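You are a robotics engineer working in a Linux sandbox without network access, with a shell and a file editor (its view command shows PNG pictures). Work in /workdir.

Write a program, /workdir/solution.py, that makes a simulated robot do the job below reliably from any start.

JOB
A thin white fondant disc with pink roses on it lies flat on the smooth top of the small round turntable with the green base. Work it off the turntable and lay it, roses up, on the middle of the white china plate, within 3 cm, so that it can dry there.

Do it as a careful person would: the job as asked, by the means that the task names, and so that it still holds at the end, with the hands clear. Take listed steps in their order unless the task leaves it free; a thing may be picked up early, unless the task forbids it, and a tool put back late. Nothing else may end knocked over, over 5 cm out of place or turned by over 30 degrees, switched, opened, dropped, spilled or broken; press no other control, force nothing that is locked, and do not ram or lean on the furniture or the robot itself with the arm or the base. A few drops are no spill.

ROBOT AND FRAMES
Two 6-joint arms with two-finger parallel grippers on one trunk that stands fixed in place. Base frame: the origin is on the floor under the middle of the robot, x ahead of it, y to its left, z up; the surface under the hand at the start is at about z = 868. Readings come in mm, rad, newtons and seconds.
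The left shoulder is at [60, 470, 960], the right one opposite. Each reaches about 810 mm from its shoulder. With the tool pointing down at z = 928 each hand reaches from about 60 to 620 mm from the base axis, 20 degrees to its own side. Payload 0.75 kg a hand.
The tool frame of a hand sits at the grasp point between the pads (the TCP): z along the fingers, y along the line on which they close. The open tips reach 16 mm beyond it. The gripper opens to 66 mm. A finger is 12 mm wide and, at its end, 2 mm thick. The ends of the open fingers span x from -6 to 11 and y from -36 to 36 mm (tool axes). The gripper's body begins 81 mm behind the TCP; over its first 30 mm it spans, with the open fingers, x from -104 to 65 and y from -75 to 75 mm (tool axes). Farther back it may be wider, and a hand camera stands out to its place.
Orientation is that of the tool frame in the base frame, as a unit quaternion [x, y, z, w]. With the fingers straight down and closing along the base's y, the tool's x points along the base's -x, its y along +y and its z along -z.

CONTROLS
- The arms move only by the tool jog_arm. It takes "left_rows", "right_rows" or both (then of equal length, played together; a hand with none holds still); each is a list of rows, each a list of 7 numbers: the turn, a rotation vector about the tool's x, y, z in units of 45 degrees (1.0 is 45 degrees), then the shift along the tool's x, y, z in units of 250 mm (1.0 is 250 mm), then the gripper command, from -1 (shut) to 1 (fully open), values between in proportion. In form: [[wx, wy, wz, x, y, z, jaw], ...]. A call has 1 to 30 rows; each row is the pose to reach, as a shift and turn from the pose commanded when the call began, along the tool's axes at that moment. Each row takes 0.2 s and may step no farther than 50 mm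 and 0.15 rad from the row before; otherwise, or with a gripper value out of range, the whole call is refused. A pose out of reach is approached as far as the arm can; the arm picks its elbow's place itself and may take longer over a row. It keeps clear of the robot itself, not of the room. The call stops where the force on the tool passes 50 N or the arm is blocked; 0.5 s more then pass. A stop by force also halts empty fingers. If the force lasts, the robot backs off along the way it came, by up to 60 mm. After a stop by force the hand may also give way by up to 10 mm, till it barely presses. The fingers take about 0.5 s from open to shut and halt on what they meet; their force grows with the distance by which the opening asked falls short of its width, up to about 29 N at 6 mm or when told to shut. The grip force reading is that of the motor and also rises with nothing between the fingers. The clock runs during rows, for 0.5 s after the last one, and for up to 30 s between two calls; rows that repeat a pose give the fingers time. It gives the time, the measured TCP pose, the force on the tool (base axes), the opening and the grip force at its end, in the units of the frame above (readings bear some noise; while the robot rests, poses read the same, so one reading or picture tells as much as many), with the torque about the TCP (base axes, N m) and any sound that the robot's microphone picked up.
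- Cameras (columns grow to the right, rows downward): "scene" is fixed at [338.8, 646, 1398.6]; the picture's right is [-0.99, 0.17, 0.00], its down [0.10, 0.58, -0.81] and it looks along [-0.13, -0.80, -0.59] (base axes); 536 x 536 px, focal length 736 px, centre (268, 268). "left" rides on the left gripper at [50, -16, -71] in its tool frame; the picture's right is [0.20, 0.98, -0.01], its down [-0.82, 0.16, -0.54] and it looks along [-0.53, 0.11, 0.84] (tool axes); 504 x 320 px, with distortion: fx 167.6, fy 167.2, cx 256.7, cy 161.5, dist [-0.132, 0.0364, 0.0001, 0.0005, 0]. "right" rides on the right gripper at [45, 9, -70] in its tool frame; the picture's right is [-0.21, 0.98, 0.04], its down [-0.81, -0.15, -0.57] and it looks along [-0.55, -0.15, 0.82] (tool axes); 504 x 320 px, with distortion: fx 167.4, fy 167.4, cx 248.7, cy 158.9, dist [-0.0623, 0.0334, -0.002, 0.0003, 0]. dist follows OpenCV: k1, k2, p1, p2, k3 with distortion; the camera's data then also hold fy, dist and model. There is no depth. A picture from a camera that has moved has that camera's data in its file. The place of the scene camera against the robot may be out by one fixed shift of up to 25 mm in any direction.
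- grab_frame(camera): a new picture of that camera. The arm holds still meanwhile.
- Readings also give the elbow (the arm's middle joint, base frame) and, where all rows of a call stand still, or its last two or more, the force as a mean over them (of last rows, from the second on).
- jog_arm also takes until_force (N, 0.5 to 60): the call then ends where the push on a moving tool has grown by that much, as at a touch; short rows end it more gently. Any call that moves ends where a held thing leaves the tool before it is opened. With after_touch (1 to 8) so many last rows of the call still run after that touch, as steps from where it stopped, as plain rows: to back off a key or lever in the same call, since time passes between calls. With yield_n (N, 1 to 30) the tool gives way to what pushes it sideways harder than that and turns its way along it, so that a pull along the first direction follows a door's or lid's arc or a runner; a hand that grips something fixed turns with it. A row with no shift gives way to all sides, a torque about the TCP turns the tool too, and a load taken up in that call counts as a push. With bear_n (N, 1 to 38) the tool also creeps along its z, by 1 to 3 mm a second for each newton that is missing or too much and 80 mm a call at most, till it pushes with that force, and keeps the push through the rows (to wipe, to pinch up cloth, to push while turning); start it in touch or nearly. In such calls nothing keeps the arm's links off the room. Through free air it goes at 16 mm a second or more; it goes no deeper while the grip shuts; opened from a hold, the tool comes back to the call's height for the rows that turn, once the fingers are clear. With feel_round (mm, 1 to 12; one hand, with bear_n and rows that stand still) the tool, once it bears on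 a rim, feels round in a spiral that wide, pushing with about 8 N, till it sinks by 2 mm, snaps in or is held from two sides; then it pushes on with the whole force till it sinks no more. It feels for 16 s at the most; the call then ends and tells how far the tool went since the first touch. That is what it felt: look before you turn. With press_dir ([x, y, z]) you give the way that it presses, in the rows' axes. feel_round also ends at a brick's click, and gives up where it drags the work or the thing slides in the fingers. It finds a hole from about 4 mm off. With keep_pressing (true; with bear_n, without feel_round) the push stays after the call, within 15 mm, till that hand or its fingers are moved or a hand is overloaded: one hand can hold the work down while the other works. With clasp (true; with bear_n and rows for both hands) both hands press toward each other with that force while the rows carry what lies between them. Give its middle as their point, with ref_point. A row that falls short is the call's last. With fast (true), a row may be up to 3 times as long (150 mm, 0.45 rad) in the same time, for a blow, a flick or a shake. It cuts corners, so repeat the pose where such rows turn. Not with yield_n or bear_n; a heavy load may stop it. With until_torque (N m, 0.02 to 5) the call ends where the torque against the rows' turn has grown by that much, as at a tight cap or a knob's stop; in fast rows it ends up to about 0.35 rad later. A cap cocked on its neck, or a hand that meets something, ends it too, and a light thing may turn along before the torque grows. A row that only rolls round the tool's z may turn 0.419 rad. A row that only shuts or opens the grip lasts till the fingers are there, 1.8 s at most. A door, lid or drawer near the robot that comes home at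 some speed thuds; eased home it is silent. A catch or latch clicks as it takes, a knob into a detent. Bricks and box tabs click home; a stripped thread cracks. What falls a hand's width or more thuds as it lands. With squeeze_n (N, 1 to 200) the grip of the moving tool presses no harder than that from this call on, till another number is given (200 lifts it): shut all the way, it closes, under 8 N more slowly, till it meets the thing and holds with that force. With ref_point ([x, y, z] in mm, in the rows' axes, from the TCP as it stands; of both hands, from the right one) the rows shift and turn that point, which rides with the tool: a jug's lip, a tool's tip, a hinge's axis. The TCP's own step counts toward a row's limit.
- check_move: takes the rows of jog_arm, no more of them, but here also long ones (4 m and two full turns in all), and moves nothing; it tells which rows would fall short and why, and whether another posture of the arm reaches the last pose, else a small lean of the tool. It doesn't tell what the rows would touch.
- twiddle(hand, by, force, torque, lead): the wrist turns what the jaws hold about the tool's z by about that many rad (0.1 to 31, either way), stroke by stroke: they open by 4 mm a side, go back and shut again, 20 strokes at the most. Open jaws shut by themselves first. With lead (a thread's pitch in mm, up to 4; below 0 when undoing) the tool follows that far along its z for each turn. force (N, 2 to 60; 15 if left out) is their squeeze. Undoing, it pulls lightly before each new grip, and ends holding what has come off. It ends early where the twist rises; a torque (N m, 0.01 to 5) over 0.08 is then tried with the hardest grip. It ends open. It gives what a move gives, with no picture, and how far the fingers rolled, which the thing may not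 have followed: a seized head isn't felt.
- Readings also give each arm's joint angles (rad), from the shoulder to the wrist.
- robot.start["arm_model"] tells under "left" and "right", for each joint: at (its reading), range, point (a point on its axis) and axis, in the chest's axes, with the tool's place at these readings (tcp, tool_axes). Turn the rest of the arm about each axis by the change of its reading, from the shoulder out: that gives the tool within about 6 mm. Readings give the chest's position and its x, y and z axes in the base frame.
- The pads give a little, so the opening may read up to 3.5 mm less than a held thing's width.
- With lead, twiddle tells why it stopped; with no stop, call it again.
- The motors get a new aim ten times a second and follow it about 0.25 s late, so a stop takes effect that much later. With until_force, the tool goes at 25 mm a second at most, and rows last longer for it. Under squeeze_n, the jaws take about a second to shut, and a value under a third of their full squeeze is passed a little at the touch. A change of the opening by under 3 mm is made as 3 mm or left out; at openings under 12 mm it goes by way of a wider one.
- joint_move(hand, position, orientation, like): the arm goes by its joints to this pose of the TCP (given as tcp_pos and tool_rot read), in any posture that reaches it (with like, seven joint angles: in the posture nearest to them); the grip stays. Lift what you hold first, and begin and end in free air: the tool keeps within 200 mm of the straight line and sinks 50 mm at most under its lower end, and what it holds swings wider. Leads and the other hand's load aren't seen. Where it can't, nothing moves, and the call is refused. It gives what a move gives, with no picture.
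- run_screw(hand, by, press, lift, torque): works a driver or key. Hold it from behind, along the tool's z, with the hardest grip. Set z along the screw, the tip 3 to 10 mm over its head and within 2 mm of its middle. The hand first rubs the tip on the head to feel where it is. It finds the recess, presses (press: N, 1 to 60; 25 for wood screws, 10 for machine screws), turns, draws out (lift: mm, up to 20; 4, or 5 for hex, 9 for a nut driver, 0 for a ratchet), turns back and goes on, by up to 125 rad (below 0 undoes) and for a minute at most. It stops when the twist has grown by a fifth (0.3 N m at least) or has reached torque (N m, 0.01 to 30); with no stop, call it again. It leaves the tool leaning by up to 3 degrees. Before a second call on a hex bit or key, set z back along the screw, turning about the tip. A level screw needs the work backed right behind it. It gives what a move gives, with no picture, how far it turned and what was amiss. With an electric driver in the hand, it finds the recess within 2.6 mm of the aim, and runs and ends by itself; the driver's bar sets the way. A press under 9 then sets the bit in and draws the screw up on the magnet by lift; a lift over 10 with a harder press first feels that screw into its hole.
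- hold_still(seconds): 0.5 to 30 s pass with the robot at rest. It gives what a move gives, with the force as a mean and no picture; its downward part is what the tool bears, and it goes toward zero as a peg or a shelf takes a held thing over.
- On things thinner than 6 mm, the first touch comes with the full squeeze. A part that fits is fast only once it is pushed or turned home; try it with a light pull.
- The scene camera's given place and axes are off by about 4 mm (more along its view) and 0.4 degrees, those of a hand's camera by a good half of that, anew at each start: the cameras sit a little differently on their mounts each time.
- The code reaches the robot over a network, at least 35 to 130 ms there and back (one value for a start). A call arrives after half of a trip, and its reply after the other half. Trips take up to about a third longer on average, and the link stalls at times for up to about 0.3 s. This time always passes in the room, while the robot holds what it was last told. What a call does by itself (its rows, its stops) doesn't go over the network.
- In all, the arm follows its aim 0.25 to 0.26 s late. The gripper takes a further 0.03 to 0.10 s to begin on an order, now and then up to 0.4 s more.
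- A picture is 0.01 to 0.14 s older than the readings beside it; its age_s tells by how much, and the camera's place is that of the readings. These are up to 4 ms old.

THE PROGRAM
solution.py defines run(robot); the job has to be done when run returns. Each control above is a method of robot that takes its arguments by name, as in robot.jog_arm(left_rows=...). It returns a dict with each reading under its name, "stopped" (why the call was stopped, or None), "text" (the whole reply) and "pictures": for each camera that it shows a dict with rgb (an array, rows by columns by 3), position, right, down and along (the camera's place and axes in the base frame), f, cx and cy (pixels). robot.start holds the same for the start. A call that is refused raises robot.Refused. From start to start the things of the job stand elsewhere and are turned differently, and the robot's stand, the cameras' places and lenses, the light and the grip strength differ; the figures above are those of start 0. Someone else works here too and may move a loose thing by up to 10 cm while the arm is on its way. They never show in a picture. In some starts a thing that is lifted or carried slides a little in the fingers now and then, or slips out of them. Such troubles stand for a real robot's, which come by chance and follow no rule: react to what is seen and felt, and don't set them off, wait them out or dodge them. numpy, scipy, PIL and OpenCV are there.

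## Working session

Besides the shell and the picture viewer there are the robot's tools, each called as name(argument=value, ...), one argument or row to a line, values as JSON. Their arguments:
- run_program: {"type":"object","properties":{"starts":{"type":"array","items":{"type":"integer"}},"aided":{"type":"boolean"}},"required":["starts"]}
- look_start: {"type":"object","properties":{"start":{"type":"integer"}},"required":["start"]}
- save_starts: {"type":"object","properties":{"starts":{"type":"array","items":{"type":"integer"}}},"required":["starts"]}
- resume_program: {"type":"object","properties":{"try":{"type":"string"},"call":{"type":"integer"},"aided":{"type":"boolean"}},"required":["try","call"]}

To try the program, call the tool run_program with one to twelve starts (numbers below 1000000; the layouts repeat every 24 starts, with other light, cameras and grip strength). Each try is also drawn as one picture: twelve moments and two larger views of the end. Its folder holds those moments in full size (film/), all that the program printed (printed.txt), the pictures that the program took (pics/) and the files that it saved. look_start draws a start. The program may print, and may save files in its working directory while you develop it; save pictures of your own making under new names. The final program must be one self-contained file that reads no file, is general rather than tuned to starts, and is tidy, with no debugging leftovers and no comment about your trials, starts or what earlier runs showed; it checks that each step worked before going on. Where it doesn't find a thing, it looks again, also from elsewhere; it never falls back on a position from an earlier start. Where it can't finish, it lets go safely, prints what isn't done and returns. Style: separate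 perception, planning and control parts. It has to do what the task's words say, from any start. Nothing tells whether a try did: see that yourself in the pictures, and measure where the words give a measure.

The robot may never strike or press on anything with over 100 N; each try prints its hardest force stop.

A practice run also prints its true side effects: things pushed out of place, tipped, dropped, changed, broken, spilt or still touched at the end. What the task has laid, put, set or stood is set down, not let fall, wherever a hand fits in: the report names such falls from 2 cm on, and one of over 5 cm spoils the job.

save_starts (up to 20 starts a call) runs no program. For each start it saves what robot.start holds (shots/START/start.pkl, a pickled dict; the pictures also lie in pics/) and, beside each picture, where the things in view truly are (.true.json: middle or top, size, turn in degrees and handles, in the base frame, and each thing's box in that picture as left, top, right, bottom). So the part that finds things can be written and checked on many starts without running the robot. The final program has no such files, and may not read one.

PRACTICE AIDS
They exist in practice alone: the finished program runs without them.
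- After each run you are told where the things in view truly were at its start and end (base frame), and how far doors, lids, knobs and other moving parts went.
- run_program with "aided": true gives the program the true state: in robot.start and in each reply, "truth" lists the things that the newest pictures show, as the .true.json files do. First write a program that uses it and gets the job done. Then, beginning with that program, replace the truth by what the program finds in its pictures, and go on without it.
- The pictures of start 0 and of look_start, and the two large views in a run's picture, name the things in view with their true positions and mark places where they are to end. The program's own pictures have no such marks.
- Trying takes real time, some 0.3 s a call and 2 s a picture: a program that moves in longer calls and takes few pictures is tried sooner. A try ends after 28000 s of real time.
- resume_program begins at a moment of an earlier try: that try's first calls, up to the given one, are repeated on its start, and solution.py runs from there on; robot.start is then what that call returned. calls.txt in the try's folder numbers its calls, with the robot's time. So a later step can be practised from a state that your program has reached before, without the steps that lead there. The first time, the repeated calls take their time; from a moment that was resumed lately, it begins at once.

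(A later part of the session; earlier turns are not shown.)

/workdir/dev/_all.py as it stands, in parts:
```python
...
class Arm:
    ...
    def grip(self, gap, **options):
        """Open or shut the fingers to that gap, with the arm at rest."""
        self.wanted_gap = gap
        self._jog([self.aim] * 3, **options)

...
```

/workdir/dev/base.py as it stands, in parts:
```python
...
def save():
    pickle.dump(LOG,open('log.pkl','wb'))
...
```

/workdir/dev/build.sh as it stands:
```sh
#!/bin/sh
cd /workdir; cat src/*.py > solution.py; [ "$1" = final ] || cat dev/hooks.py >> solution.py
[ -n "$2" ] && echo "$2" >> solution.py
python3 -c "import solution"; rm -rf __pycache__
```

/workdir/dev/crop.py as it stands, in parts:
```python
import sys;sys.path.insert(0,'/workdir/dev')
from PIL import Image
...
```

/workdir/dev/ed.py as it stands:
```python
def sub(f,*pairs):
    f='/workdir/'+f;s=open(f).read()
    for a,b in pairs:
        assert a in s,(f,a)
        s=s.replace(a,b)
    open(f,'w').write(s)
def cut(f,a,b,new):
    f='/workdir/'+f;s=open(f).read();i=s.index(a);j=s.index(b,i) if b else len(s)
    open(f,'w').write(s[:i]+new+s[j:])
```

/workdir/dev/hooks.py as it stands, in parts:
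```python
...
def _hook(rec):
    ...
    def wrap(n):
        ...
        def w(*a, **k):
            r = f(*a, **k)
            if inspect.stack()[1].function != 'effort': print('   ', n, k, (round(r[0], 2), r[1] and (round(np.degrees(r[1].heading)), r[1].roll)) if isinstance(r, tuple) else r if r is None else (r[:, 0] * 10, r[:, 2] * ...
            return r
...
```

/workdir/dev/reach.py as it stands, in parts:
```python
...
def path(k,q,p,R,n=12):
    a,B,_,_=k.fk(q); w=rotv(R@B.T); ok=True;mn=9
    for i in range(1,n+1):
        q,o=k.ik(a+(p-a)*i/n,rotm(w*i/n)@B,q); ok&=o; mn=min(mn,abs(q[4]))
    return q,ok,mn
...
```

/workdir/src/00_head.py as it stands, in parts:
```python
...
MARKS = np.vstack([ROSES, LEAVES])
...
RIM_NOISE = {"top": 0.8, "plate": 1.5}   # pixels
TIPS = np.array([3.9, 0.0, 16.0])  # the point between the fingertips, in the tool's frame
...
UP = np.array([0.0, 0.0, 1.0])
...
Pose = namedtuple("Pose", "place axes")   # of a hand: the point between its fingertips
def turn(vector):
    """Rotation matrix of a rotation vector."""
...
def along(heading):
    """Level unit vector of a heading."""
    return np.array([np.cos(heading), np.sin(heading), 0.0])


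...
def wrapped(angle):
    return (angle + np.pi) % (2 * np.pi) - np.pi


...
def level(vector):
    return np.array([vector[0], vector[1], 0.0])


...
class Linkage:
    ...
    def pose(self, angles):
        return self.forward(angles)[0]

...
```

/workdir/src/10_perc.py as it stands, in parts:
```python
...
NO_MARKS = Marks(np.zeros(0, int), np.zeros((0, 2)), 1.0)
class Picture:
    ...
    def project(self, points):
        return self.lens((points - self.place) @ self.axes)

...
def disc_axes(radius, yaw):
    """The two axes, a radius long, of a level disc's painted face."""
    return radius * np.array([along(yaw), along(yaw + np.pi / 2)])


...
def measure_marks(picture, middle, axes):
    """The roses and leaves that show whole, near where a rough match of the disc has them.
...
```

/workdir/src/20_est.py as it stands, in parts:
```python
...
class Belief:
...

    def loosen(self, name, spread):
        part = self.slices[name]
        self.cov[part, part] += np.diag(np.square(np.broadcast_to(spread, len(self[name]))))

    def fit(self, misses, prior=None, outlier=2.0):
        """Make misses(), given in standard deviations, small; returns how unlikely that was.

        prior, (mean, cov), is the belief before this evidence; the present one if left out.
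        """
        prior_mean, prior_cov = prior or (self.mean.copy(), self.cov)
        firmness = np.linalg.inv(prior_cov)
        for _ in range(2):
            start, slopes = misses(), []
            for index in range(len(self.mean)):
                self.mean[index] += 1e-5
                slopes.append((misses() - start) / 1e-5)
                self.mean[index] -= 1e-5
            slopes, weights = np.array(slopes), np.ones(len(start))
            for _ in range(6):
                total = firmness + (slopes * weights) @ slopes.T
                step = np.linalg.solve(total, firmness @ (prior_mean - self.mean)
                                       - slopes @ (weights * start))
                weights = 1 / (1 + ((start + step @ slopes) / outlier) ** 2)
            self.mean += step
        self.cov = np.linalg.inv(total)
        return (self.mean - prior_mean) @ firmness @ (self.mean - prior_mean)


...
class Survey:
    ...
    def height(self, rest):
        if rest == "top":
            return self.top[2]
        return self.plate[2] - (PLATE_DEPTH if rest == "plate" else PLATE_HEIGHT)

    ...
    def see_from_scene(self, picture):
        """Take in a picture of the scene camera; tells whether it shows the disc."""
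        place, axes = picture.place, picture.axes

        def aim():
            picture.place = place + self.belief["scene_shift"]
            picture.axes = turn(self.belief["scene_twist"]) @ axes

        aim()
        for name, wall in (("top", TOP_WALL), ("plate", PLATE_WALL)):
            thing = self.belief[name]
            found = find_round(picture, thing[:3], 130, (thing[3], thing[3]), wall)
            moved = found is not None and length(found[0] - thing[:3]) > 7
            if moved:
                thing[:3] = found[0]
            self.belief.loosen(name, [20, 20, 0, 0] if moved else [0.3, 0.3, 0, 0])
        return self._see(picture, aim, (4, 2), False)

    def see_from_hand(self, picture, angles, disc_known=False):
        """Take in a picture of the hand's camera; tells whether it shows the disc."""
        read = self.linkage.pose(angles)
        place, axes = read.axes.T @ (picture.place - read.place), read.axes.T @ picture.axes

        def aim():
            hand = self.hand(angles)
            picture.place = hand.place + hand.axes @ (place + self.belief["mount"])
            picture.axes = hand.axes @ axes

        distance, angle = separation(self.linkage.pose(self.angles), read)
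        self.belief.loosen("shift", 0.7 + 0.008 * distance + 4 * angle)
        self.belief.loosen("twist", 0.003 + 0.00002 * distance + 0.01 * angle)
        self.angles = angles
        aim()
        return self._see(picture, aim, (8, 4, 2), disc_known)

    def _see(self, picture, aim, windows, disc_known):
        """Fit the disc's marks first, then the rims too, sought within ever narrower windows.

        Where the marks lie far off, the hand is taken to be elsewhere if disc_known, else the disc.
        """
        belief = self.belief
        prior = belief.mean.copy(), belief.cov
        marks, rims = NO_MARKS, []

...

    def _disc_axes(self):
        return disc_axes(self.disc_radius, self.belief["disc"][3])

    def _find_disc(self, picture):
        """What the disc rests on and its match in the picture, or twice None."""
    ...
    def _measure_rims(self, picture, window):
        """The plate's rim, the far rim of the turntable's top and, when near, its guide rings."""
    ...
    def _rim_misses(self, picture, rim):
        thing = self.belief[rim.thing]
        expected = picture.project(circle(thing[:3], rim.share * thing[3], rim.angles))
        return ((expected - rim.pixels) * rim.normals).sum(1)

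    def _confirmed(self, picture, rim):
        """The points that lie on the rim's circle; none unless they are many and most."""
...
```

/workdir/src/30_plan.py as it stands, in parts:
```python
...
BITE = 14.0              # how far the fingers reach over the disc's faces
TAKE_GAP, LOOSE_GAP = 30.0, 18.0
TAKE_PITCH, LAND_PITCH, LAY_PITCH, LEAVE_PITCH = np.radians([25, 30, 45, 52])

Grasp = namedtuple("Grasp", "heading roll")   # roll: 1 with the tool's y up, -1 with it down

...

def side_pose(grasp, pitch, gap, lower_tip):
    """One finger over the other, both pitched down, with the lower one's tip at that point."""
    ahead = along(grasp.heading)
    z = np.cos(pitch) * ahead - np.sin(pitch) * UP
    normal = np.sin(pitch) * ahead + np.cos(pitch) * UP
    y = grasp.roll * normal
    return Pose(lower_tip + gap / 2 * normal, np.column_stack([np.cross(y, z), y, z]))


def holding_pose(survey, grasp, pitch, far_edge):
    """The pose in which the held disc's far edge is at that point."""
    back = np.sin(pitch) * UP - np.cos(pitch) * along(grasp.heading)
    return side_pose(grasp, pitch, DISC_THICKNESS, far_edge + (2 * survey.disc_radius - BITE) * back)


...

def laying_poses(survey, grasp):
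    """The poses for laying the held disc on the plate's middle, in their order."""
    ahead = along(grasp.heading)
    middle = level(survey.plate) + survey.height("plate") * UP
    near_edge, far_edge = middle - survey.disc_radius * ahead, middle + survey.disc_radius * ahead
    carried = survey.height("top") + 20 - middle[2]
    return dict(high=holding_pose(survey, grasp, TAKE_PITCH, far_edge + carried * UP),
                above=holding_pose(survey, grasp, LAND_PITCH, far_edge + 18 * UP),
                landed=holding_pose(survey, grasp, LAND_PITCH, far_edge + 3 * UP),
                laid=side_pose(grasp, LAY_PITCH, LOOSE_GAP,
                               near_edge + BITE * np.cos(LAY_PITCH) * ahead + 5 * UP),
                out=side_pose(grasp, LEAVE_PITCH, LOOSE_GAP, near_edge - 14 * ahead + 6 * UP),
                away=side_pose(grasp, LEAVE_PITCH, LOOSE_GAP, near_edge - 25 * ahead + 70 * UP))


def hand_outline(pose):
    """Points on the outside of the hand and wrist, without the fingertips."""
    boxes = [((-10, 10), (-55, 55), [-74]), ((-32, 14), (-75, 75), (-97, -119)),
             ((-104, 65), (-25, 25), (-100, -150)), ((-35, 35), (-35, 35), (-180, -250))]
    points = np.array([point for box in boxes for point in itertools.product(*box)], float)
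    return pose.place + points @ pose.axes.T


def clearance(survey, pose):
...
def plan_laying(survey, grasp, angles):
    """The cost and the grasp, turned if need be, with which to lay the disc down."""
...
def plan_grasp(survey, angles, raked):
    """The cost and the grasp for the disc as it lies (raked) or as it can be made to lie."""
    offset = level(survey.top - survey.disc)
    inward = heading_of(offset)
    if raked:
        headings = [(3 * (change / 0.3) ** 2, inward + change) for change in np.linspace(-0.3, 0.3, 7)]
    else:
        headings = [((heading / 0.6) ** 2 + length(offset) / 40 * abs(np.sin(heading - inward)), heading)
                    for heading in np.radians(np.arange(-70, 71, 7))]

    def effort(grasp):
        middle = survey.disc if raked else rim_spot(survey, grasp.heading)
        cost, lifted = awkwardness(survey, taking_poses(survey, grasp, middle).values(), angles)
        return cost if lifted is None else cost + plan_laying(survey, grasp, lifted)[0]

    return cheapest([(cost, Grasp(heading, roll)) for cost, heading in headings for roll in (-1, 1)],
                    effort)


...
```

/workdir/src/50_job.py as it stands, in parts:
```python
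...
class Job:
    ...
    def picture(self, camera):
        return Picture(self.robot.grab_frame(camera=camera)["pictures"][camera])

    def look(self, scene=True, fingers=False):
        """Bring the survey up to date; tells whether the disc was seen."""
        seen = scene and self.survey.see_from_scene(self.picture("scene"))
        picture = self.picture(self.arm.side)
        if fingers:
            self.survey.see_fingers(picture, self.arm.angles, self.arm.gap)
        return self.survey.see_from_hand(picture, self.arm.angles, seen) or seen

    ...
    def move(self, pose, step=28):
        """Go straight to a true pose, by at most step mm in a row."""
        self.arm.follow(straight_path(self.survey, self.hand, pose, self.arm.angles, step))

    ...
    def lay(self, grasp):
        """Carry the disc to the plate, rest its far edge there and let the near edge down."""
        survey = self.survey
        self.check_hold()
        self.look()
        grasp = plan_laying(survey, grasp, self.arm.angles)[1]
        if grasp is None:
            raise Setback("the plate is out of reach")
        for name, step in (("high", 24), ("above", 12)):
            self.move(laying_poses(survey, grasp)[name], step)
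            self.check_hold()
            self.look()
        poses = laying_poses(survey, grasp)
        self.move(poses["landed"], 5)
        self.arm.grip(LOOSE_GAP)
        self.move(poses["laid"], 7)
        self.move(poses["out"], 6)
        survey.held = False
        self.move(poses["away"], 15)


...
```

```bash
cd /workdir && cat > /tmp/e1.py <<'EOF'
import sys; sys.path.insert(0,'/workdir/dev')
from ed import *
sub('src/20_est.py',
("return self._see(picture, aim, (4, 2), False)", "return self._see(picture, aim, (4, 2), {})"),
("def see_from_hand(self, picture, angles, disc_known=False):", "def see_from_hand(self, picture, angles):"),
("return self._see(picture, aim, (8, 4, 2), disc_known)", "return self._see(picture, aim, (8, 4, 2), dict(shift=15, twist=0.03))"),
('''    def loosen(self, name, spread):''','''    def save(self):
        return self.mean.copy(), self.cov.copy()

    def restore(self, saved):
        self.mean, self.cov = saved[0].copy(), saved[1].copy()

    def loosen(self, name, spread):'''),
("prior_mean, prior_cov = prior or (self.mean.copy(), self.cov)","prior_mean, prior_cov = prior or self.save()"),
("prior, (mean, cov), is the belief before this evidence; the present one if left out.","prior is the belief as saved before this evidence; the present one if left out."))
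cut('src/20_est.py','    def _see(self','    def _disc_axes','''    def _see(self, picture, aim, windows, camera_doubts):
        """Fit a picture. If the disc shows far from where it was thought to be, either it has
        been moved or the camera is off by about camera_doubts; the rims tell which.
        """
        belief = self.belief
        rest, found = (None, None) if self.held else self._find_disc(picture)
        if not found:
            self._fit(picture, aim, NO_MARKS, windows)
            return False
        middle, radius, yaw = found
        marks = measure_marks(picture, middle, disc_axes(radius, yaw))
        before = belief.save()
        alike = rest == self.rest and abs(wrapped(yaw - belief["disc"][3])) < 0.5
        if alike and belief.fit(lambda: self._misses(picture, aim, marks, []), outlier=np.inf) < 25:
            belief.restore(before)
            self._fit(picture, aim, marks, windows)
            return True
        belief.restore(before)
        self.rest = rest
        belief["disc"][[0, 1, 3]] = middle[0], middle[1], yaw
        belief.loosen("disc", [30, 30, 0, 0.5])
        support, moved = self._fit(picture, aim, marks, windows), belief.save()
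        if alike and camera_doubts:
            belief.restore(before)
            for name, spread in camera_doubts.items():
                belief.loosen(name, spread)
            if self._fit(picture, aim, marks, windows) < 1.2 * support + 8:
                belief.restore(moved)
        return True

    def _fit(self, picture, aim, marks, windows):
        """Fit the disc's marks first, then the rims too, sought within ever narrower windows.

        Returns how many points of the rims bear the fit out.
        """
        prior, rims = self.belief.save(), []

        def misses():
            return self._misses(picture, aim, marks, rims)

        self.belief.fit(misses, prior, outlier=np.inf)
        for window in windows:
            aim()
            rims = self._measure_rims(picture, window)
            self.belief.fit(misses, prior, outlier=1.0)
        aim()
        rims = [self._confirmed(picture, rim) for rim in self._measure_rims(picture, 4)]
        self.belief.fit(misses, prior)
        aim()
        return sum(len(rim.angles) for rim in rims)

    def _misses(self, picture, aim, marks, rims):
        aim()
        expected = picture.project(self.disc + MARKS[marks.numbers] @ self._disc_axes())
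        return np.concatenate([(expected - marks.pixels).ravel() / marks.noise]
                              + [self._rim_misses(picture, rim) / RIM_NOISE[rim.thing] for rim in rims])

''')
sub('src/50_job.py',("self.survey.see_from_hand(picture, self.arm.angles, seen) or seen","self.survey.see_from_hand(picture, self.arm.angles) or seen"))

sub('src/30_plan.py',
("TAKE_GAP, LOOSE_GAP = 30.0, 18.0","TAKE_GAP, LOOSE_GAP = 30.0, 46.0"),
("TAKE_PITCH, LAND_PITCH, LAY_PITCH, LEAVE_PITCH = np.radians([25, 30, 45, 52])","TAKE_PITCH, LAND_PITCH, LEAVE_PITCH = np.radians([25, 32, 50])\nLEAVE_ROLL = np.radians(78)"))
cut('src/30_plan.py','def side_pose','def holding_pose','''def side_pose(grasp, pitch, gap, lower_tip, roll=0.0):
    """One finger over the other, both pitched down, with the lower one's tip at that point.

    roll turns the upper finger aside round the lower one, and the camera down.
    """
    ahead = along(grasp.heading)
    z = np.cos(pitch) * ahead - np.sin(pitch) * UP
    y = grasp.flip * (np.sin(pitch) * ahead + np.cos(pitch) * UP)
    axes = np.column_stack([np.cross(y, z), y, z]) @ turn([0, 0, -grasp.flip * roll])
    return Pose(lower_tip + grasp.flip * gap / 2 * axes[:, 1], axes)


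''')
cut('src/30_plan.py','def laying_poses','def hand_outline','''def laying_poses(survey, grasp):
    """The poses for laying the held disc on the plate's middle, in their order.

    The disc's far edge lands first. Its near edge then sinks with the lower finger, which rolls
    until the disc slides off its pad.
    """
    ahead = along(grasp.heading)
    middle = level(survey.plate) + survey.height("plate") * UP
    near_edge, far_edge = middle - survey.disc_radius * ahead, middle + survey.disc_radius * ahead
    carried = survey.height("top") + 20 - middle[2]

    def loose(on, up, roll):
        return side_pose(grasp, LEAVE_PITCH, LOOSE_GAP, near_edge + on * ahead + up * UP, roll)

    return dict(high=holding_pose(survey, grasp, TAKE_PITCH, far_edge + carried * UP),
                above=holding_pose(survey, grasp, LAND_PITCH, far_edge + 18 * UP),
                landed=holding_pose(survey, grasp, LAND_PITCH, far_edge + 2 * UP),
                steep=loose(6, 8, 0), rolling=loose(5, 6, LEAVE_ROLL / 2),
                rolled=loose(2, 6, LEAVE_ROLL), out=loose(-12, 8, LEAVE_ROLL),
                away=loose(-25, 70, LEAVE_ROLL))


''')
sub('src/30_plan.py',('"heading roll")   # roll: 1','"heading flip")   # flip: 1'),
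("Grasp(heading, roll)) for cost, heading in headings for roll in","Grasp(heading, flip)) for cost, heading in headings for flip in"),
("    return pose.place + points @ pose.axes.T\n","    return pose.place + (points - TIPS) @ pose.axes.T\n"),
('''    boxes = [((-10, 10), (-55, 55), [-74]), ((-32, 14), (-75, 75), (-97, -119)),
             ((-104, 65), (-25, 25), (-100, -150)), ((-35, 35), (-35, 35), (-180, -250))]''',
'''    boxes = [((-10, 10), (-55, 55), [-58]), ((-32, 14), (-75, 75), (-81, -103)),
             ((-104, 65), (-25, 25), (-84, -134)), ((-35, 35), (-35, 35), (-164, -234))]'''))
sub('dev/hooks.py',("r[1].roll","r[1].flip"))
sub('src/50_job.py',('''        self.move(poses["laid"], 7)
        self.move(poses["out"], 6)
''','''        for name, step in (("steep", 12), ("rolling", 18), ("rolled", 18), ("out", 5)):
            self.move(poses[name], step)
'''))
EOF
python3 /tmp/e1.py; cat dev/t_plan.py
cat > dev/exp.py <<'EOF'
ATTEMPTS=1
def lay(self, grasp):
    survey = self.survey
    self.look()
    grasp = plan_laying(survey, grasp, self.arm.angles)[1]
    for name, step in (("high", 24), ("above", 12)):
        self.move(laying_poses(survey, grasp)[name], step)
        self.look()
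    poses = laying_poses(survey, grasp)
    self.move(poses["landed"], 5); self.look()
    self.arm.grip(LOOSE_GAP); self.look()
    for name, step in (("steep", 12), ("rolling", 18), ("rolled", 18), ("out", 5), ("away",15)):
        self.move(poses[name], step); self.look()
Job.lay=lay
EOF
sed -i 's/\.roll/.flip/g' dev/t_plan.py; time python3 dev/t_plan.py; dev/build.sh dev "$(cat dev/exp.py)"
```

```text
from lib import *
import time
class R: pass
for st in range(24):
    r=R();r.start=pickle.load(open(f'/workdir/shots/{st}/start.pkl','rb'));T=things(st)
    arms=[Arm(r,s) for s in('left','right')];pic=Picture(r.start['pictures']['scene'])
    sight=first_sight(pic,min(a.linkage.hand.place[2] for a in arms)-130)
    if sight is None: print(st,'none');continue
    arm,idle=sorted(arms,key=lambda a:length(a.linkage.shoulder-sight[1][0]))
    sv=Survey(sight,arm.linkage,arm.angles);sv.see_from_scene(pic)
    e=np.array(T['pink rose topper']['centre'])+2.2*UP-sv.disc
    sv.belief['top'][:3]+=e;sv.belief['plate'][:3]+=e;sv.belief['disc'][:2]+=e[:2]
    t=time.time();q=arm.angles;o=[]
    for d in(150,90):
        p=plan_view(sv,sv.disc,d,q);c,q=awkwardness(sv,[p],q);o.append('%.1f/%d'%(c,np.degrees(np.arccos(-p.axes[2,2]))))
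    c,g=plan_grasp(sv,q,False)
    if g is None: print(st,'nograsp');continue
    goal=rim_spot(sv,g.heading);ax=plan_raking(sv,heading_of(goal-sv.disc),goal,q)
    c1,q1=awkwardness(sv,taking_poses(sv,g,goal).values(),q);c2,g2=plan_laying(sv,g,q1)
    print(st,arm.side,'e',e,*o,'cost%.1f take%.1f lay%.1f'%(c,c1,c2),'h',round(np.degrees(g.heading)),g.roll,round(np.degrees(g2.heading)),'lean',ax is not None and round(np.degrees(np.arccos(-ax[2,2]))),q1,'clr',round(clearance(sv,taking_poses(sv,g,goal)['before'])),round(clearance(sv,laying_poses(sv,g2)['landed'])),'%.1fs'%(time.time()-t))
0 right e [  1.6 -44.8 -14.9] 0.0/11 0.0/11 cost0.4 take0.0 lay0.3 h -7 -1 23 lean 12 [ 1.4  0.4  1.7 -1.2  1.3  0.5] clr 61 60 0.3s
1 right e [-33.3  -1.7 -23.9] 0.0/11 0.0/11 cost0.1 take0.0 lay0.0 h 7 -1 7 lean 12 [ 1.5  0.   2.3 -1.4  1.1  0.6] clr 74 73 0.1s
2 right e [15.7 23.6 47.8] 0.0/11 0.0/11 cost3.5 take0.0 lay2.2 h 0 -1 45 lean 12 [ 1.3  0.4  1.9 -1.4  1.1  0.6] clr 36 49 1.6s
3 right e [ 10.3 -22.2  43.1] 0.0/11 0.0/11 cost10.8 take0.0 lay6.6 h 70 1 70 lean 12 [ 0.6  0.4  2.4  2.3  0.8 -1.2] clr 67 22 1.8s
4 right e [-14.8 -26.6 -21.9] 0.0/24 0.0/11 cost1.3 take0.0 lay0.8 h 14 -1 44 lean 12 [ 1.3  0.   1.9 -1.3  1.   0.2] clr 88 57 0.7s
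5 nograsp
6 right e [  2.8   8.3 -13.5] 0.0/11 0.0/11 cost0.5 take0.0 lay0.1 h -7 -1 8 lean 12 [ 1.3  0.1  1.9 -1.2  1.3  0.4] clr 88 115 0.2s
7 right e [ 5.6 29.4 39.4] 0.0/11 0.0/11 cost0.7 take0.0 lay0.1 h 7 -1 22 lean 12 [ 1.3  0.1  2.3 -1.5  1.   0.7] clr 48 85 0.3s
8 left e [-13.1 -18.4 -10.1] 0.0/11 0.0/11 cost1.3 take0.0 lay0.6 h 14 1 44 lean 12 [ 1.  -0.4  2.3 -1.2  1.2  0.2] clr 82 51 1.0s
9 right e [ -3.1  13.6 -30.5] 0.0/11 0.0/11 cost1.2 take0.0 lay0.5 h 7 -1 37 lean 12 [ 1.4  0.2  2.  -1.4  1.1  0.6] clr 62 45 0.7s
10 left e [ 31.3 -28.1 -19.5] 0.0/11 0.0/11 cost1.4 take0.0 lay0.6 h 21 1 21 lean 12 [ 1.1 -0.5  2.3 -1.2  1.4  0.2] clr 39 41 0.9s
11 right e [28.1  4.2 48.5] 0.0/11 0.0/11 cost6.7 take0.0 lay5.9 h 7 -1 52 lean 12 [ 1.2  0.6  1.8 -1.6  0.9  0.7] clr 41 57 1.5s
12 right e [ 18.2 -35.3  83.4] 0.0/11 0.0/11 cost5.4 take1.2 lay1.9 h -42 -1 18 lean 12 [ 1.3  0.9  1.1 -0.9  1.8  0.6] clr 21 23 1.8s
13 right e [22.  48.3 43.4] 0.0/11 0.0/11 cost0.7 take0.1 lay0.1 h 0 -1 15 lean 12 [ 1.2  0.4  2.2 -1.7  1.   1. ] clr 29 73 0.3s
14 right e [-5.9 16.5 -0.9] 0.0/11 0.0/11 cost0.2 take0.0 lay0.0 h -14 -1 -14 lean 12 [ 0.8 -0.4  2.4 -1.3  1.   0.2] clr 63 136 0.3s
15 right e [13.8 15.2 32.6] 0.0/11 0.0/11 cost2.8 take0.8 lay0.8 h 35 -1 35 lean 12 [ 1.   0.2  2.5 -2.7  0.8  1.4] clr 22 65 1.3s
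16 right e [15.4 27.9 30.7] 0.0/11 0.0/11 cost0.8 take0.0 lay0.0 h 7 -1 7 lean 12 [ 1.3 -0.3  2.5 -1.4  1.   0.5] clr 81 103 0.1s
17 right e [ 8.7 -0.1 26.2] 0.0/11 0.0/11 cost0.6 take0.0 lay0.1 h 7 -1 22 lean 12 [ 1.4  0.2  1.9 -1.4  1.1  0.5] clr 75 74 0.3s
18 right e [-13.7 -40.7 -43.2] 0.0/24 0.0/11 cost1.1 take0.0 lay0.6 h 14 -1 44 lean 12 [ 1.2 -0.2  2.1 -1.3  0.9  0.1] clr 88 49 0.8s
19 right e [22.5 -1.7 50.4] 0.0/11 0.0/11 cost0.1 take0.0 lay0.0 h 7 -1 7 lean 12 [ 1.4  0.2  2.2 -1.4  1.1  0.7] clr 43 54 0.2s
20 right e [34.3 45.8 48.1] 0.0/11 0.0/11 cost5.1 take3.0 lay0.9 h -35 -1 25 lean 12 [ 1.3  0.9  1.3 -1.   1.6  0.7] clr 17 51 1.3s
21 right e [  8.1 -24.9  56.9] 0.0/11 0.0/11 cost0.3 take0.0 lay0.1 h 7 -1 22 lean 12 [ 1.4  0.1  2.2 -1.4  1.1  0.6] clr 62 75 0.2s
22 right e [10.7 43.  39.3] 0.0/11 0.0/11 cost0.8 take0.0 lay0.2 h 14 -1 29 lean 12 [ 1.2  0.2  2.3 -1.8  0.9  0.8] clr 31 53 0.4s
23 right e [ -7.9 -23.5 -25.3] 0.0/11 0.0/11 cost0.6 take0.0 lay0.0 h 7 -1 7 lean 12 [ 0.7 -0.1  2.3 -1.9  0.5  0.6] clr 88 163 0.1s
real	0m42.691s
user	0m42.478s
sys	0m0.388s
```

run_program(
  starts=[0,1,3,8,12,19],
  aided=true,
)

```text
start 0: the program ran to its end; ended at 18 s after 17 calls; force stops 0; side effects: none; picture: runs/010_start0/film.png
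truly, at the start (base frame, mm): pink rose topper middle [360.0, -76.0, 917.0], turned -70.0 degrees; side plate middle [335.0, 161.0, 878.0], turned 1.0 degrees; turntable plate middle [398.0, -83.0, 909.0], turned to 0.0 degrees (shut 0.0, open 360.0); icing turntable middle [398.0, -83.0, 885.0], turned -89.0 degrees; green liner brush middle [615.0, -203.0, 872.0], turned -176.0 degrees; orange wash brush middle [622.0, -251.0, 872.0], turned -180.0 degrees; purple paintbrush middle [642.0, 73.0, 872.0], turned -56.0 degrees; part-painted topper middle [584.0, 205.0, 870.0], turned -86.0 degrees; pink dusting brush middle [629.0, -300.0, 872.0], turned 176.0 degrees; washing-up liquid middle [440.0, 533.0, 981.0], turned -157.0 degrees; gold dust pan middle [725.0, -94.0, 874.0], turned -80.0 degrees; plain topper middle [705.0, 91.0, 870.0], turned -47.0 degrees
truly, at the end (base frame, mm): pink rose topper middle [392.0, -94.0, 917.0], turned -70.0 degrees; side plate middle [335.0, 161.0, 878.0], turned 1.0 degrees; turntable plate middle [398.0, -83.0, 909.0], turned to 0.0 degrees (shut 0.0, open 360.0); icing turntable middle [398.0, -83.0, 885.0], turned -89.0 degrees; green liner brush middle [615.0, -203.0, 872.0], turned -176.0 degrees; purple paintbrush middle [642.0, 73.0, 872.0], turned -56.0 degrees; orange wash brush middle [622.0, -251.0, 872.0], turned -180.0 degrees; gold dust pan middle [725.0, -94.0, 874.0], turned -80.0 degrees; part-painted topper middle [584.0, 205.0, 870.0], turned -86.0 degrees; pink dusting brush middle [629.0, -300.0, 872.0], turned 176.0 degrees; plain topper middle [705.0, 91.0, 870.0], turned -47.0 degrees; washing-up liquid middle [440.0, 533.0, 981.0], turned -157.0 degrees; purple lid middle [836.0, -69.0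, 902.0], turned -78.0 degrees; green lid middle [820.0, 53.0, 902.0], turned -130.0 degrees; gel colour pot middle [836.0, -69.0, 886.0], turned -78.0 degrees; gel colour pot middle [820.0, 53.0, 886.0], turned -130.0 degrees
truly, parts that move: turntable plate turns from 0 (shut) to 360 (open) degrees: 0 at the start, 0 to 0 on the way, 0 at the end
Setback: the disc has been moved
Not done: the disc has been moved

start 1: the program ran to its end; ended at 111 s after 117 calls; force stops 0; side effects: none; picture: runs/010_start1/film.png
truly, at the start (base frame, mm): pink rose topper middle [403.0, -144.0, 930.0], turned -166.0 degrees; side plate middle [322.0, 71.0, 884.0], turned 164.0 degrees; turntable plate middle [364.0, -151.0, 922.0], turned to 0.0 degrees (shut 0.0, open 360.0); icing turntable middle [364.0, -151.0, 895.0], turned -92.0 degrees; part-painted topper middle [563.0, 113.0, 877.0], turned -73.0 degrees; green liner brush middle [572.0, -283.0, 879.0], turned -179.0 degrees; purple paintbrush middle [616.0, -10.0, 878.0], turned -59.0 degrees; orange wash brush middle [576.0, -332.0, 878.0], turned 177.0 degrees; plain topper middle [673.0, 28.0, 877.0], turned -106.0 degrees; pink dusting brush middle [580.0, -381.0, 878.0], turned 173.0 degrees; paint palette middle [696.0, 196.0, 882.0], turned -107.0 degrees; gold dust pan middle [704.0, -218.0, 881.0], turned -62.0 degrees
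truly, at the end (base frame, mm): pink rose topper middle [328.0, 70.0, 883.0], turned -165.0 degrees; side plate middle [322.0, 71.0, 884.0], turned 164.0 degrees; turntable plate middle [364.0, -151.0, 922.0], turned to 1.4 degrees (shut 0.0, open 360.0); icing turntable middle [364.0, -151.0, 895.0], turned -92.0 degrees; part-painted topper middle [563.0, 113.0, 877.0], turned -73.0 degrees; purple paintbrush middle [616.0, -10.0, 878.0], turned -59.0 degrees; plain topper middle [673.0, 28.0, 877.0], turned -106.0 degrees
truly, parts that move: turntable plate turns from 0 (shut) to 360 (open) degrees: 0 at the start, 0 to 1.6 on the way, 1.4 at the end
Not done: the disc is not on the middle of the plate

start 3: the program ran to its end; ended at 58 s after 61 calls; force stops 0; side effects: none; picture: runs/010_start3/film.png
truly, at the start (base frame, mm): pink rose topper middle [374.0, -92.0, 811.0], turned -38.0 degrees; side plate middle [334.0, 138.0, 775.0], turned -3.0 degrees; turntable plate middle [383.0, -69.0, 804.0], turned to -0.0 degrees (shut 0.0, open 360.0); icing turntable middle [383.0, -69.0, 783.0], turned -94.0 degrees; green liner brush middle [565.0, -190.0, 770.0], turned 179.0 degrees; orange wash brush middle [567.0, -233.0, 770.0], turned 175.0 degrees; part-painted topper middle [571.0, 167.0, 768.0], turned -124.0 degrees; pink dusting brush middle [570.0, -276.0, 770.0], turned 171.0 degrees; gold dust pan middle [696.0, -34.0, 773.0], turned -41.0 degrees; paint palette middle [655.0, 233.0, 773.0], turned -109.0 degrees; cupcake middle [514.0, -450.0, 795.0]
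truly, at the end (base frame, mm): pink rose topper middle [347.0, -122.0, 811.0], turned -43.0 degrees; side plate middle [334.0, 138.0, 775.0], turned -3.0 degrees; turntable plate middle [383.0, -69.0, 804.0], turned to -0.9 degrees (shut 0.0, open 360.0); icing turntable middle [383.0, -69.0, 783.0], turned -94.0 degrees; green liner brush middle [565.0, -190.0, 770.0], turned 179.0 degrees; orange wash brush middle [567.0, -233.0, 770.0], turned 175.0 degrees; purple paintbrush middle [609.0, 49.0, 770.0], turned -60.0 degrees; pink dusting brush middle [570.0, -276.0, 770.0], turned 171.0 degrees; part-painted topper middle [571.0, 167.0, 768.0], turned -124.0 degrees; plain topper middle [675.0, 79.0, 768.0], turned -108.0 degrees; cupcake middle [514.0, -450.0, 795.0]; pink lid middle [734.0, 72.0, 796.0], turned -107.0 degrees; red lid middle [768.0, -193.0, 796.0], turned -113.0 degrees; gel colour pot middle [768.0, -193.0, 782.0], turned -113.0 degrees; green lid middle [784.0, 26.0, 796.0], turned -116.0 degrees; paint palette middle [655.0, 233.0, 773.0], turned -109.0 degrees
truly, parts that move: turntable plate turns from 0 (shut) to 360 (open) degrees: -0 at the start, -1.1 to 1.5 on the way, -0.9 at the end
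Setback: a pose is out of the arm's reach
Not done: a pose is out of the arm's reach

start 8: the program ran to its end; ended at 22 s after 17 calls; force stops 0; side effects: none; picture: runs/010_start8/film.png
truly, at the start (base frame, mm): pink rose topper middle [429.0, 368.0, 1016.0], turned -71.0 degrees; side plate middle [456.0, 674.0, 972.0], turned -73.0 degrees
truly, at the end (base frame, mm): pink rose topper middle [453.0, 350.0, 1016.0], turned -72.0 degrees; side plate middle [456.0, 674.0, 972.0], turned -73.0 degrees; turntable plate middle [444.0, 349.0, 1008.0], turned to -0.0 degrees (shut 0.0, open 360.0); icing turntable middle [444.0, 349.0, 981.0], turned -87.0 degrees; washing-up liquid middle [622.0, 392.0, 1086.0], turned -28.0 degrees; purple paintbrush middle [679.0, 512.0, 965.0], turned -53.0 degrees; green liner brush middle [663.0, 238.0, 965.0], turned -174.0 degrees; gold dust pan middle [748.0, 385.0, 968.0], turned -104.0 degrees; orange wash brush middle [671.0, 191.0, 965.0], turned -178.0 degrees; part-painted topper middle [630.0, 635.0, 963.0], turned -60.0 degrees; plain topper middle [751.0, 535.0, 963.0], turned -51.0 degrees; pink dusting brush middle [680.0, 143.0, 965.0], turned 178.0 degrees; paint palette middle [773.0, 704.0, 969.0], turned -62.0 degrees
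truly, parts that move: turntable plate turns from 0 (shut) to 360 (open) degrees: 0 at the start, 0 to 0 on the way, -0 at the end
Setback: the disc has been moved
Not done: the disc has been moved

start 12: the program ran to its end; ended at 21 s after 17 calls; force stops 0; side effects: topper is still touched; picture: runs/010_start12/film.png
truly, at the start (base frame, mm): pink rose topper middle [422.0, -118.0, 826.0], turned 109.0 degrees; side plate middle [357.0, 107.0, 790.0], turned 145.0 degrees; turntable plate middle [393.0, -130.0, 819.0], turned to 0.0 degrees (shut 0.0, open 360.0); icing turntable middle [393.0, -130.0, 798.0], turned -91.0 degrees; part-painted topper middle [566.0, 110.0, 783.0], turned -114.0 degrees; green liner brush middle [577.0, -241.0, 785.0], turned -178.0 degrees; orange wash brush middle [582.0, -283.0, 785.0], turned 178.0 degrees; pink dusting brush middle [587.0, -325.0, 785.0], turned 174.0 degrees; plain topper middle [626.0, 51.0, 783.0], turned -87.0 degrees; purple paintbrush middle [609.0, -3.0, 785.0], turned -58.0 degrees; paint palette middle [679.0, 185.0, 788.0], turned -91.0 degrees; fondant lump middle [580.0, 404.0, 792.0]
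truly, at the end (base frame, mm): pink rose topper middle [421.0, -82.0, 827.0], turned -180.0 degrees; side plate middle [357.0, 107.0, 790.0], turned 145.0 degrees; turntable plate middle [397.0, -124.0, 829.0], turned to -10.3 degrees (shut 0.0, open 360.0); icing turntable middle [396.0, -127.0, 808.0], turned -88.0 degrees; purple paintbrush middle [609.0, -3.0, 785.0], turned -58.0 degrees; part-painted topper middle [566.0, 110.0, 783.0], turned -114.0 degrees; plain topper middle [626.0, 51.0, 783.0], turned -87.0 degrees; green liner brush middle [577.0, -241.0, 785.0], turned -178.0 degrees; orange wash brush middle [582.0, -283.0, 785.0], turned 178.0 degrees; gold dust pan middle [693.0, -125.0, 787.0], turned -100.0 degrees; green lid middle [733.0, -35.0, 812.0], turned -127.0 degrees; pink dusting brush middle [587.0, -325.0, 785.0], turned 174.0 degrees; gel colour pot middle [733.0, -35.0, 798.0], turned -127.0 degrees; pink lid middle [737.0, 39.0, 812.0], turned -64.0 degrees; gel colour pot middle [737.0, 39.0, 798.0], turned -64.0 degrees; purple lid middle [739.0, -183.0, 812.0], turned -85.0 degrees
truly, parts that move: turntable plate turns from 0 (shut) to 360 (open) degrees: 0 at the start, -16.6 to 0 on the way, -10.3 at the end
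Setback: the disc has been moved
Not done: the disc has been moved

start 19: the program ran to its end; ended at 101 s after 110 calls; force stops 0; side effects: none; picture: runs/010_start19/film.png
truly, at the start (base frame, mm): pink rose topper middle [382.0, -118.0, 899.0], turned -108.0 degrees; side plate middle [361.0, 101.0, 857.0], turned 98.0 degrees; turntable plate middle [384.0, -118.0, 891.0], turned to -0.0 degrees (shut 0.0, open 360.0); icing turntable middle [384.0, -118.0, 866.0], turned -91.0 degrees; part-painted topper middle [540.0, 125.0, 849.0], turned -140.0 degrees; green liner brush middle [571.0, -231.0, 850.0], turned -178.0 degrees; orange wash brush middle [575.0, -274.0, 850.0], turned 178.0 degrees; pink dusting brush middle [580.0, -317.0, 850.0], turned 174.0 degrees; plain topper middle [651.0, 38.0, 849.0], turned -72.0 degrees; paint palette middle [671.0, 212.0, 854.0], turned -101.0 degrees; gold dust pan middle [673.0, -146.0, 854.0], turned -77.0 degrees; fondant lump middle [580.0, 425.0, 857.0]
truly, at the end (base frame, mm): pink rose topper middle [366.0, 97.0, 855.0], turned -96.0 degrees; side plate middle [361.0, 101.0, 857.0], turned 98.0 degrees; turntable plate middle [384.0, -118.0, 891.0], turned to 4.0 degrees (shut 0.0, open 360.0); icing turntable middle [384.0, -118.0, 866.0], turned -91.0 degrees; part-painted topper middle [540.0, 125.0, 849.0], turned -140.0 degrees; plain topper middle [651.0, 38.0, 849.0], turned -72.0 degrees; paint palette middle [671.0, 212.0, 854.0], turned -101.0 degrees; green liner brush middle [571.0, -231.0, 850.0], turned -178.0 degrees; gold dust pan middle [673.0, -146.0, 854.0], turned -77.0 degrees; orange wash brush middle [575.0, -274.0, 850.0], turned 178.0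 degrees
truly, parts that move: turntable plate turns from 0 (shut) to 360 (open) degrees: -0 at the start, -0 to 4.8 on the way, 4 at the end
Not done: the disc is not on the middle of the plate
```

```bash
cd /workdir && for s in 1 19; do cut -c1-200 runs/010_start$s/out.txt | tail -19; done; cut -c1-200 runs/010_start12/out.txt;  cut -c1-200 runs/010_start3/out.txt | tail -12; cat runs/010_start12/calls.txt | cut -c1-100
```

```text
 93 look lay            0 top d [-76.2 -10.5] oh23.3 tip27.4 corr [-0.1  0.2 -0.8] | 30 27 | 23 0 0 0 0 TRUE d[-37. 222.  39.] tilt 25 top[364.0, -151.0] spin 1.4
 94 move lay            [-55.5 217.9   4.6] err [-0.3  1.3  1.5] gap 3.3
 96 look lay            0 top d [-76.2 -10.5] oh23.3 tip-7.6 corr [-0.1 -0.2 -0. ] | 31 27 | 15 0 0 0 0 TRUE d[-36. 223.   0.] tilt 32 top[364.0, -151.0] spin 1.4
 97 move lay            [-55.5 217.9 -11.4] err [ 0.9 -0.6 -0.7] gap 3.3
 99 look lay            0 top d [-76.2 -10.5] oh23.3 tip-25.7 corr [-0.1 -0.1 -0. ] | 26 27 | 15 0 0 0 0 TRUE d[-35. 221. -18.] tilt 32 top[364.0, -151.0] spin 1.4
100 grip 46.0 -> 46.2 0.4
102 look lay            0 top d [-76.2 -10.6] oh23.3 tip-26.1 corr [-0.1 -0.1 -0. ] | 30 27 | 24 0 0 0 0 TRUE d[-39. 220. -30.] tilt 16 top[364.0, -151.0] spin 1.4
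103 move lay            [-55.8 217.7 -23.1] err [ 0.3 -1.2 -3.2] gap 46.2
105 look lay            0 top d [-76.2 -10.6] oh23.3 tip-36.5 corr [-0.3 -0.1  0. ] | 30 27 | 26 0 0 0 0 TRUE d[-36. 221. -39.] tilt 0 top[364.0, -151.0] spin 1.4
106 move lay            [-58.8 202.7 -28.4] err [-0.3 -0.2 -3.1] gap 46.2
108 look lay            0 top d [-76.2 -10.6] oh23.3 tip-41.4 corr [-1.  -0.2  0.1] | 29 27 | 27 12 0 0 0 TRUE d[-36. 221. -39.] tilt 0 top[364.0, -151.0] spin 1.4
109 move lay            [-70.6 193.  -36.8] err [0.4 1.  0.8] gap 46.2
111 look lay            0 top d [-76.2 -10.6] oh23.3 tip-40.8 corr [0.6 0.2 0.3] | 25 26 | 26 0 0 0 0 TRUE d[-36. 221. -39.] tilt 0 top[364.0, -151.0] spin 1.4
112 move lay            [-84.5 191.1 -34.9] err [ 0.6 -0.4  0. ] gap 46.2
114 look lay            0 top d [-76.2 -10.6] oh23.3 tip-39.5 corr [ 0.7 -0.3  0.3] | 26 26 | 26 0 0 0 0 TRUE d[-36. 221. -39.] tilt 0 top[364.0, -151.0] spin 1.4
115 move lay            [-97.4 189.3  27.2] err [-0.8  0.8 -0.4] gap 46.2
117 look lay            0 top d [-76.2 -10.6] oh23.3 tip21.4 corr [ 0.2 -0.5 -0.3] | 30 27 | 50 34 12 22 0 TRUE d[-36. 221. -39.] tilt 0 top[364.0, -151.0] spin 1.4
Not done: the disc is not on the middle of the plate
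END top [ 366.3 -153.1  927.6] R89.6 plate [322.3  66.4 894.8] R105.3 disc [ 290.1 -163.8  932.3] r35.9 mount [-0.5  2.9  0.6] calls 118
 86 look lay            0 top d [-67.1  -9.3] oh21.3 tip20.7 corr [-2.8  1.  -2.5] | 31 28 | 19 0 0 0 0 TRUE d[-20. 219.  34.] tilt 25 top[384.0, -118.0] spin 4.0
 87 move lay            [-35.3 218.5   2.7] err [-0.2  0.7 -0.1] gap 3.8
 89 look lay            0 top d [-67.   -9.3] oh21.2 tip-10.8 corr [1.6 1.4 0.1] | 35 28 | 19 0 0 0 0 TRUE d[-16. 221.   0.] tilt 32 top[384.0, -118.0] spin 4.0
 90 move lay            [-35.2 218.4 -13.3] err [-0.3  1.5  1.1] gap 3.8
 92 look lay            0 top d [-67.   -9.3] oh21.2 tip-25.8 corr [0.6 0.4 0. ] | 31 28 | 16 0 0 0 0 TRUE d[-18. 220. -15.] tilt 32 top[384.0, -118.0] spin 4.0
 93 grip 46.0 -> 45.6 0.0
 95 look lay            0 top d [-67.   -9.3] oh21.2 tip-26.5 corr [-0.   0.3 -0.4] | 0 28 | 28 0 0 0 0 TRUE d[-23. 219. -27.] tilt 16 top[384.0, -118.0] spin 4.0
 96 move lay            [-34.4 218.5 -21.1] err [0.3 0.4 1.4] gap 45.6
 98 look lay            0 top d [-67.   -9.3] oh21.2 tip-30.4 corr [-0.1 -0.9 -0.4] | 32 28 | 32 0 0 0 0 TRUE d[-25. 218. -27.] tilt 16 top[384.0, -118.0] spin 4.0
 99 move lay            [-37.3 203.5 -26.4] err [ 0.7 -0.5 -3.4] gap 45.6
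101 look lay            0 top d [-67.   -9.2] oh21.2 tip-41.4 corr [-0.1 -0.8 -1.5] | 33 28 | 29 7 0 0 0 TRUE d[-21. 217. -29.] tilt 12 top[384.0, -118.0] spin 4.0
102 move lay            [-49.2 194.1 -34.7] err [-1.8 -0.2 -1.8] gap 45.6
104 look lay            0 top d [-67.   -9.2] oh21.2 tip-39.9 corr [-1.4  1.1  1.7] | 33 28 | 28 8 0 0 0 TRUE d[-18. 215. -36.] tilt 0 top[384.0, -118.0] spin 4.0
105 move lay            [-63.1 192.2 -32.8] err [ 1.  -0.7  0.1] gap 45.6
107 look lay            0 top d [-67.   -9.2] oh21.2 tip-38.1 corr [ 0.9 -0.6 -0.1] | 32 28 | 33 10 0 0 0 TRUE d[-18. 215. -36.] tilt 0 top[384.0, -118.0] spin 4.0
108 move lay            [-75.9 190.4  29.2] err [-0.5  0.5  0.8] gap 45.6
110 look lay            0 top d [-67.   -9.2] oh21.2 tip25.9 corr [0.2 0.  0.9] | 37 28 | 51 32 12 16 0 TRUE d[-18. 215. -36.] tilt 0 top[384.0, -118.0] spin 4.0
Not done: the disc is not on the middle of the plate
END top [ 384.8 -123.2  892.8] R78.5 plate [359.2  96.1 862.4] R94.5 disc [ 317.9 -132.4  897.5] r32.1 mount [ 2.2  3.6 -2.7] calls 111
  2 move nd_things/view [ 19.6  12.7 155.3] err [-0.7 -0.  -2.8] gap 66.0
  4 look nd_things/view 1 top d [31.2 12.7] oh-16.2 tip151.2 corr [-0.8  0.3 -0.2] | m5 29 32 | 0 0 0 0 0 TRUE d[29. 12.  7.] tilt 0 top[393.0, -130.0] spin 0.0
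  5 move nd_things/view [32.  12.7 96.6] err [ 1.3 -1.2 -0.8] gap 66.0
  7 look nd_things/view 1 top d [ -9.7 -15.1] oh-32.0 tip94.9 corr [ 0.1 -0.1  0.2] | m4 31 21 | 0 0 0 0 0 TRUE d[ -9. -14.   7.] tilt 0 top[393.0, -130.0] spin -0.0
  9 look find_disc      1 top d [ -9.7 -15.1] oh-32.0 tip95.4 corr [0.  0.1 0.4] | m4 32 21 | 0 0 0 0 0 TRUE d[ -9. -14.   7.] tilt 0 top[393.0, -130.0] spin -0.0
    plan_grasp {'raked': False} (np.float64(8.71), (70, 1))
 10 move rake/view      [  0.5 -15.1  52.6] err [15.1 14.2 40. ] gap 64.9
 12 look rake/view      0 top d [ -9.7 -15.1] oh-32.0 tip90.2 corr [-0.1  0.2  0.1] | 33 12 | 0 0 0 0 0 TRUE d[-22. -24.   6.] tilt 2 top[393.0, -131.0] spin -4.0
 13 grip 30.0 -> 29.9 0.1
    plan_raking {} (array([-2.7, -9.4, -2.1]), array([ 0.6,  2. , -9.8]))
 14 move ng_to_rim/rake [ 2.4 28.  26. ] err [17.9 22.5 60.7] gap 29.9
 16 look ng_to_rim/rake 0 top d [ -7.8 -27. ] oh-20.5 tip55.8 corr [-12.1 -24.  -27.5] | 34 18 | 32 0 0 0 0 TRUE d[24. 41. -2.] tilt 11 top[397.0, -123.0] spin -10.6
Setback: the disc has been moved
 17 move back_off/shift [ 8.2 26.4 59.2] err [-0.4  0.5 -0.1] gap 29.9
Not done: the disc has been moved
END top [387.7 -77.8 772.5] R81.6 plate [348.2 163.1 743.8] R97.0 disc [ 380.  -104.8  776.9] r33.0 mount [-1.2  0.5 -1. ] calls 18
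 52 look ng_to_rim/rake 1 top d [  7.9 -35. ] oh-4.9 tip2.0 corr [0.2 0.1 0.1] | m8 29 0 | m10 0 0 0 0 0 TRUE d[-26. -42.   7.] tilt 0 top[383.0, -69.0] spin -1.0
 53 move ng_to_rim/rake [ 14.6 -15.2   2.5] err [-0.7  0.4  0.7] gap 30.0
 55 look ng_to_rim/rake 1 top d [-36.7 -51.7] oh22.6 tip2.3 corr [-35.7  -6.7   0.1] | m8 28 16 | m10 0 30 11 0 13 TRUE d[-36. -52.   7.] tilt 0 top[383.0, -69.0] spin -1.1
 56 move rake/shift     [-19.1 -16.2   7.3] err [-0.3 -0.7 -0.4] gap 30.0
 57 move rake/shift     [-19.4 -16.8  52. ] err [-1.7 -0.4 -1.2] gap 30.0
 59 look take           1 top d [-36.8 -51.9] oh22.8 tip49.1 corr [ 0.1  0.5 -0.6] | m10 26 16 | m10 18 42 8 8 13 TRUE d[-36. -53.   7.] tilt 0 top[383.0, -69.0] spin -0.9
    plan_grasp {'raked': True} (np.float64(15.39), (72, -1))
 60 grip 30.0 -> 30.0 0.1
Setback: a pose is out of the arm's reach
 61 move back_off/shift [-21.  -16.8  50.1] err [ 0.  -0.   0.1] gap 30.0
Not done: a pose is out of the arm's reach
END top [382.3 -65.8 808.4] R72.4 plate [333.4 138.5 784.6] R92.7 disc [ 345.5 -117.7  812.7] r31.6 mount [-2.9  1.5  2.4] calls 62
1 3.9 s jog_arm
2 6.6 s jog_arm
3 6.7 s grab_frame
4 7.0 s grab_frame
5 8.9 s jog_arm
6 8.9 s grab_frame
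7 9.3 s grab_frame
8 9.5 s grab_frame
9 9.8 s grab_frame
10 13.1 s jog_arm
11 13.2 s grab_frame
12 13.6 s grab_frame
13 15.2 s jog_arm
14 19.7 s jog_arm
15 19.9 s grab_frame
16 20.2 s grab_frame
17 21.4 s jog_arm
```

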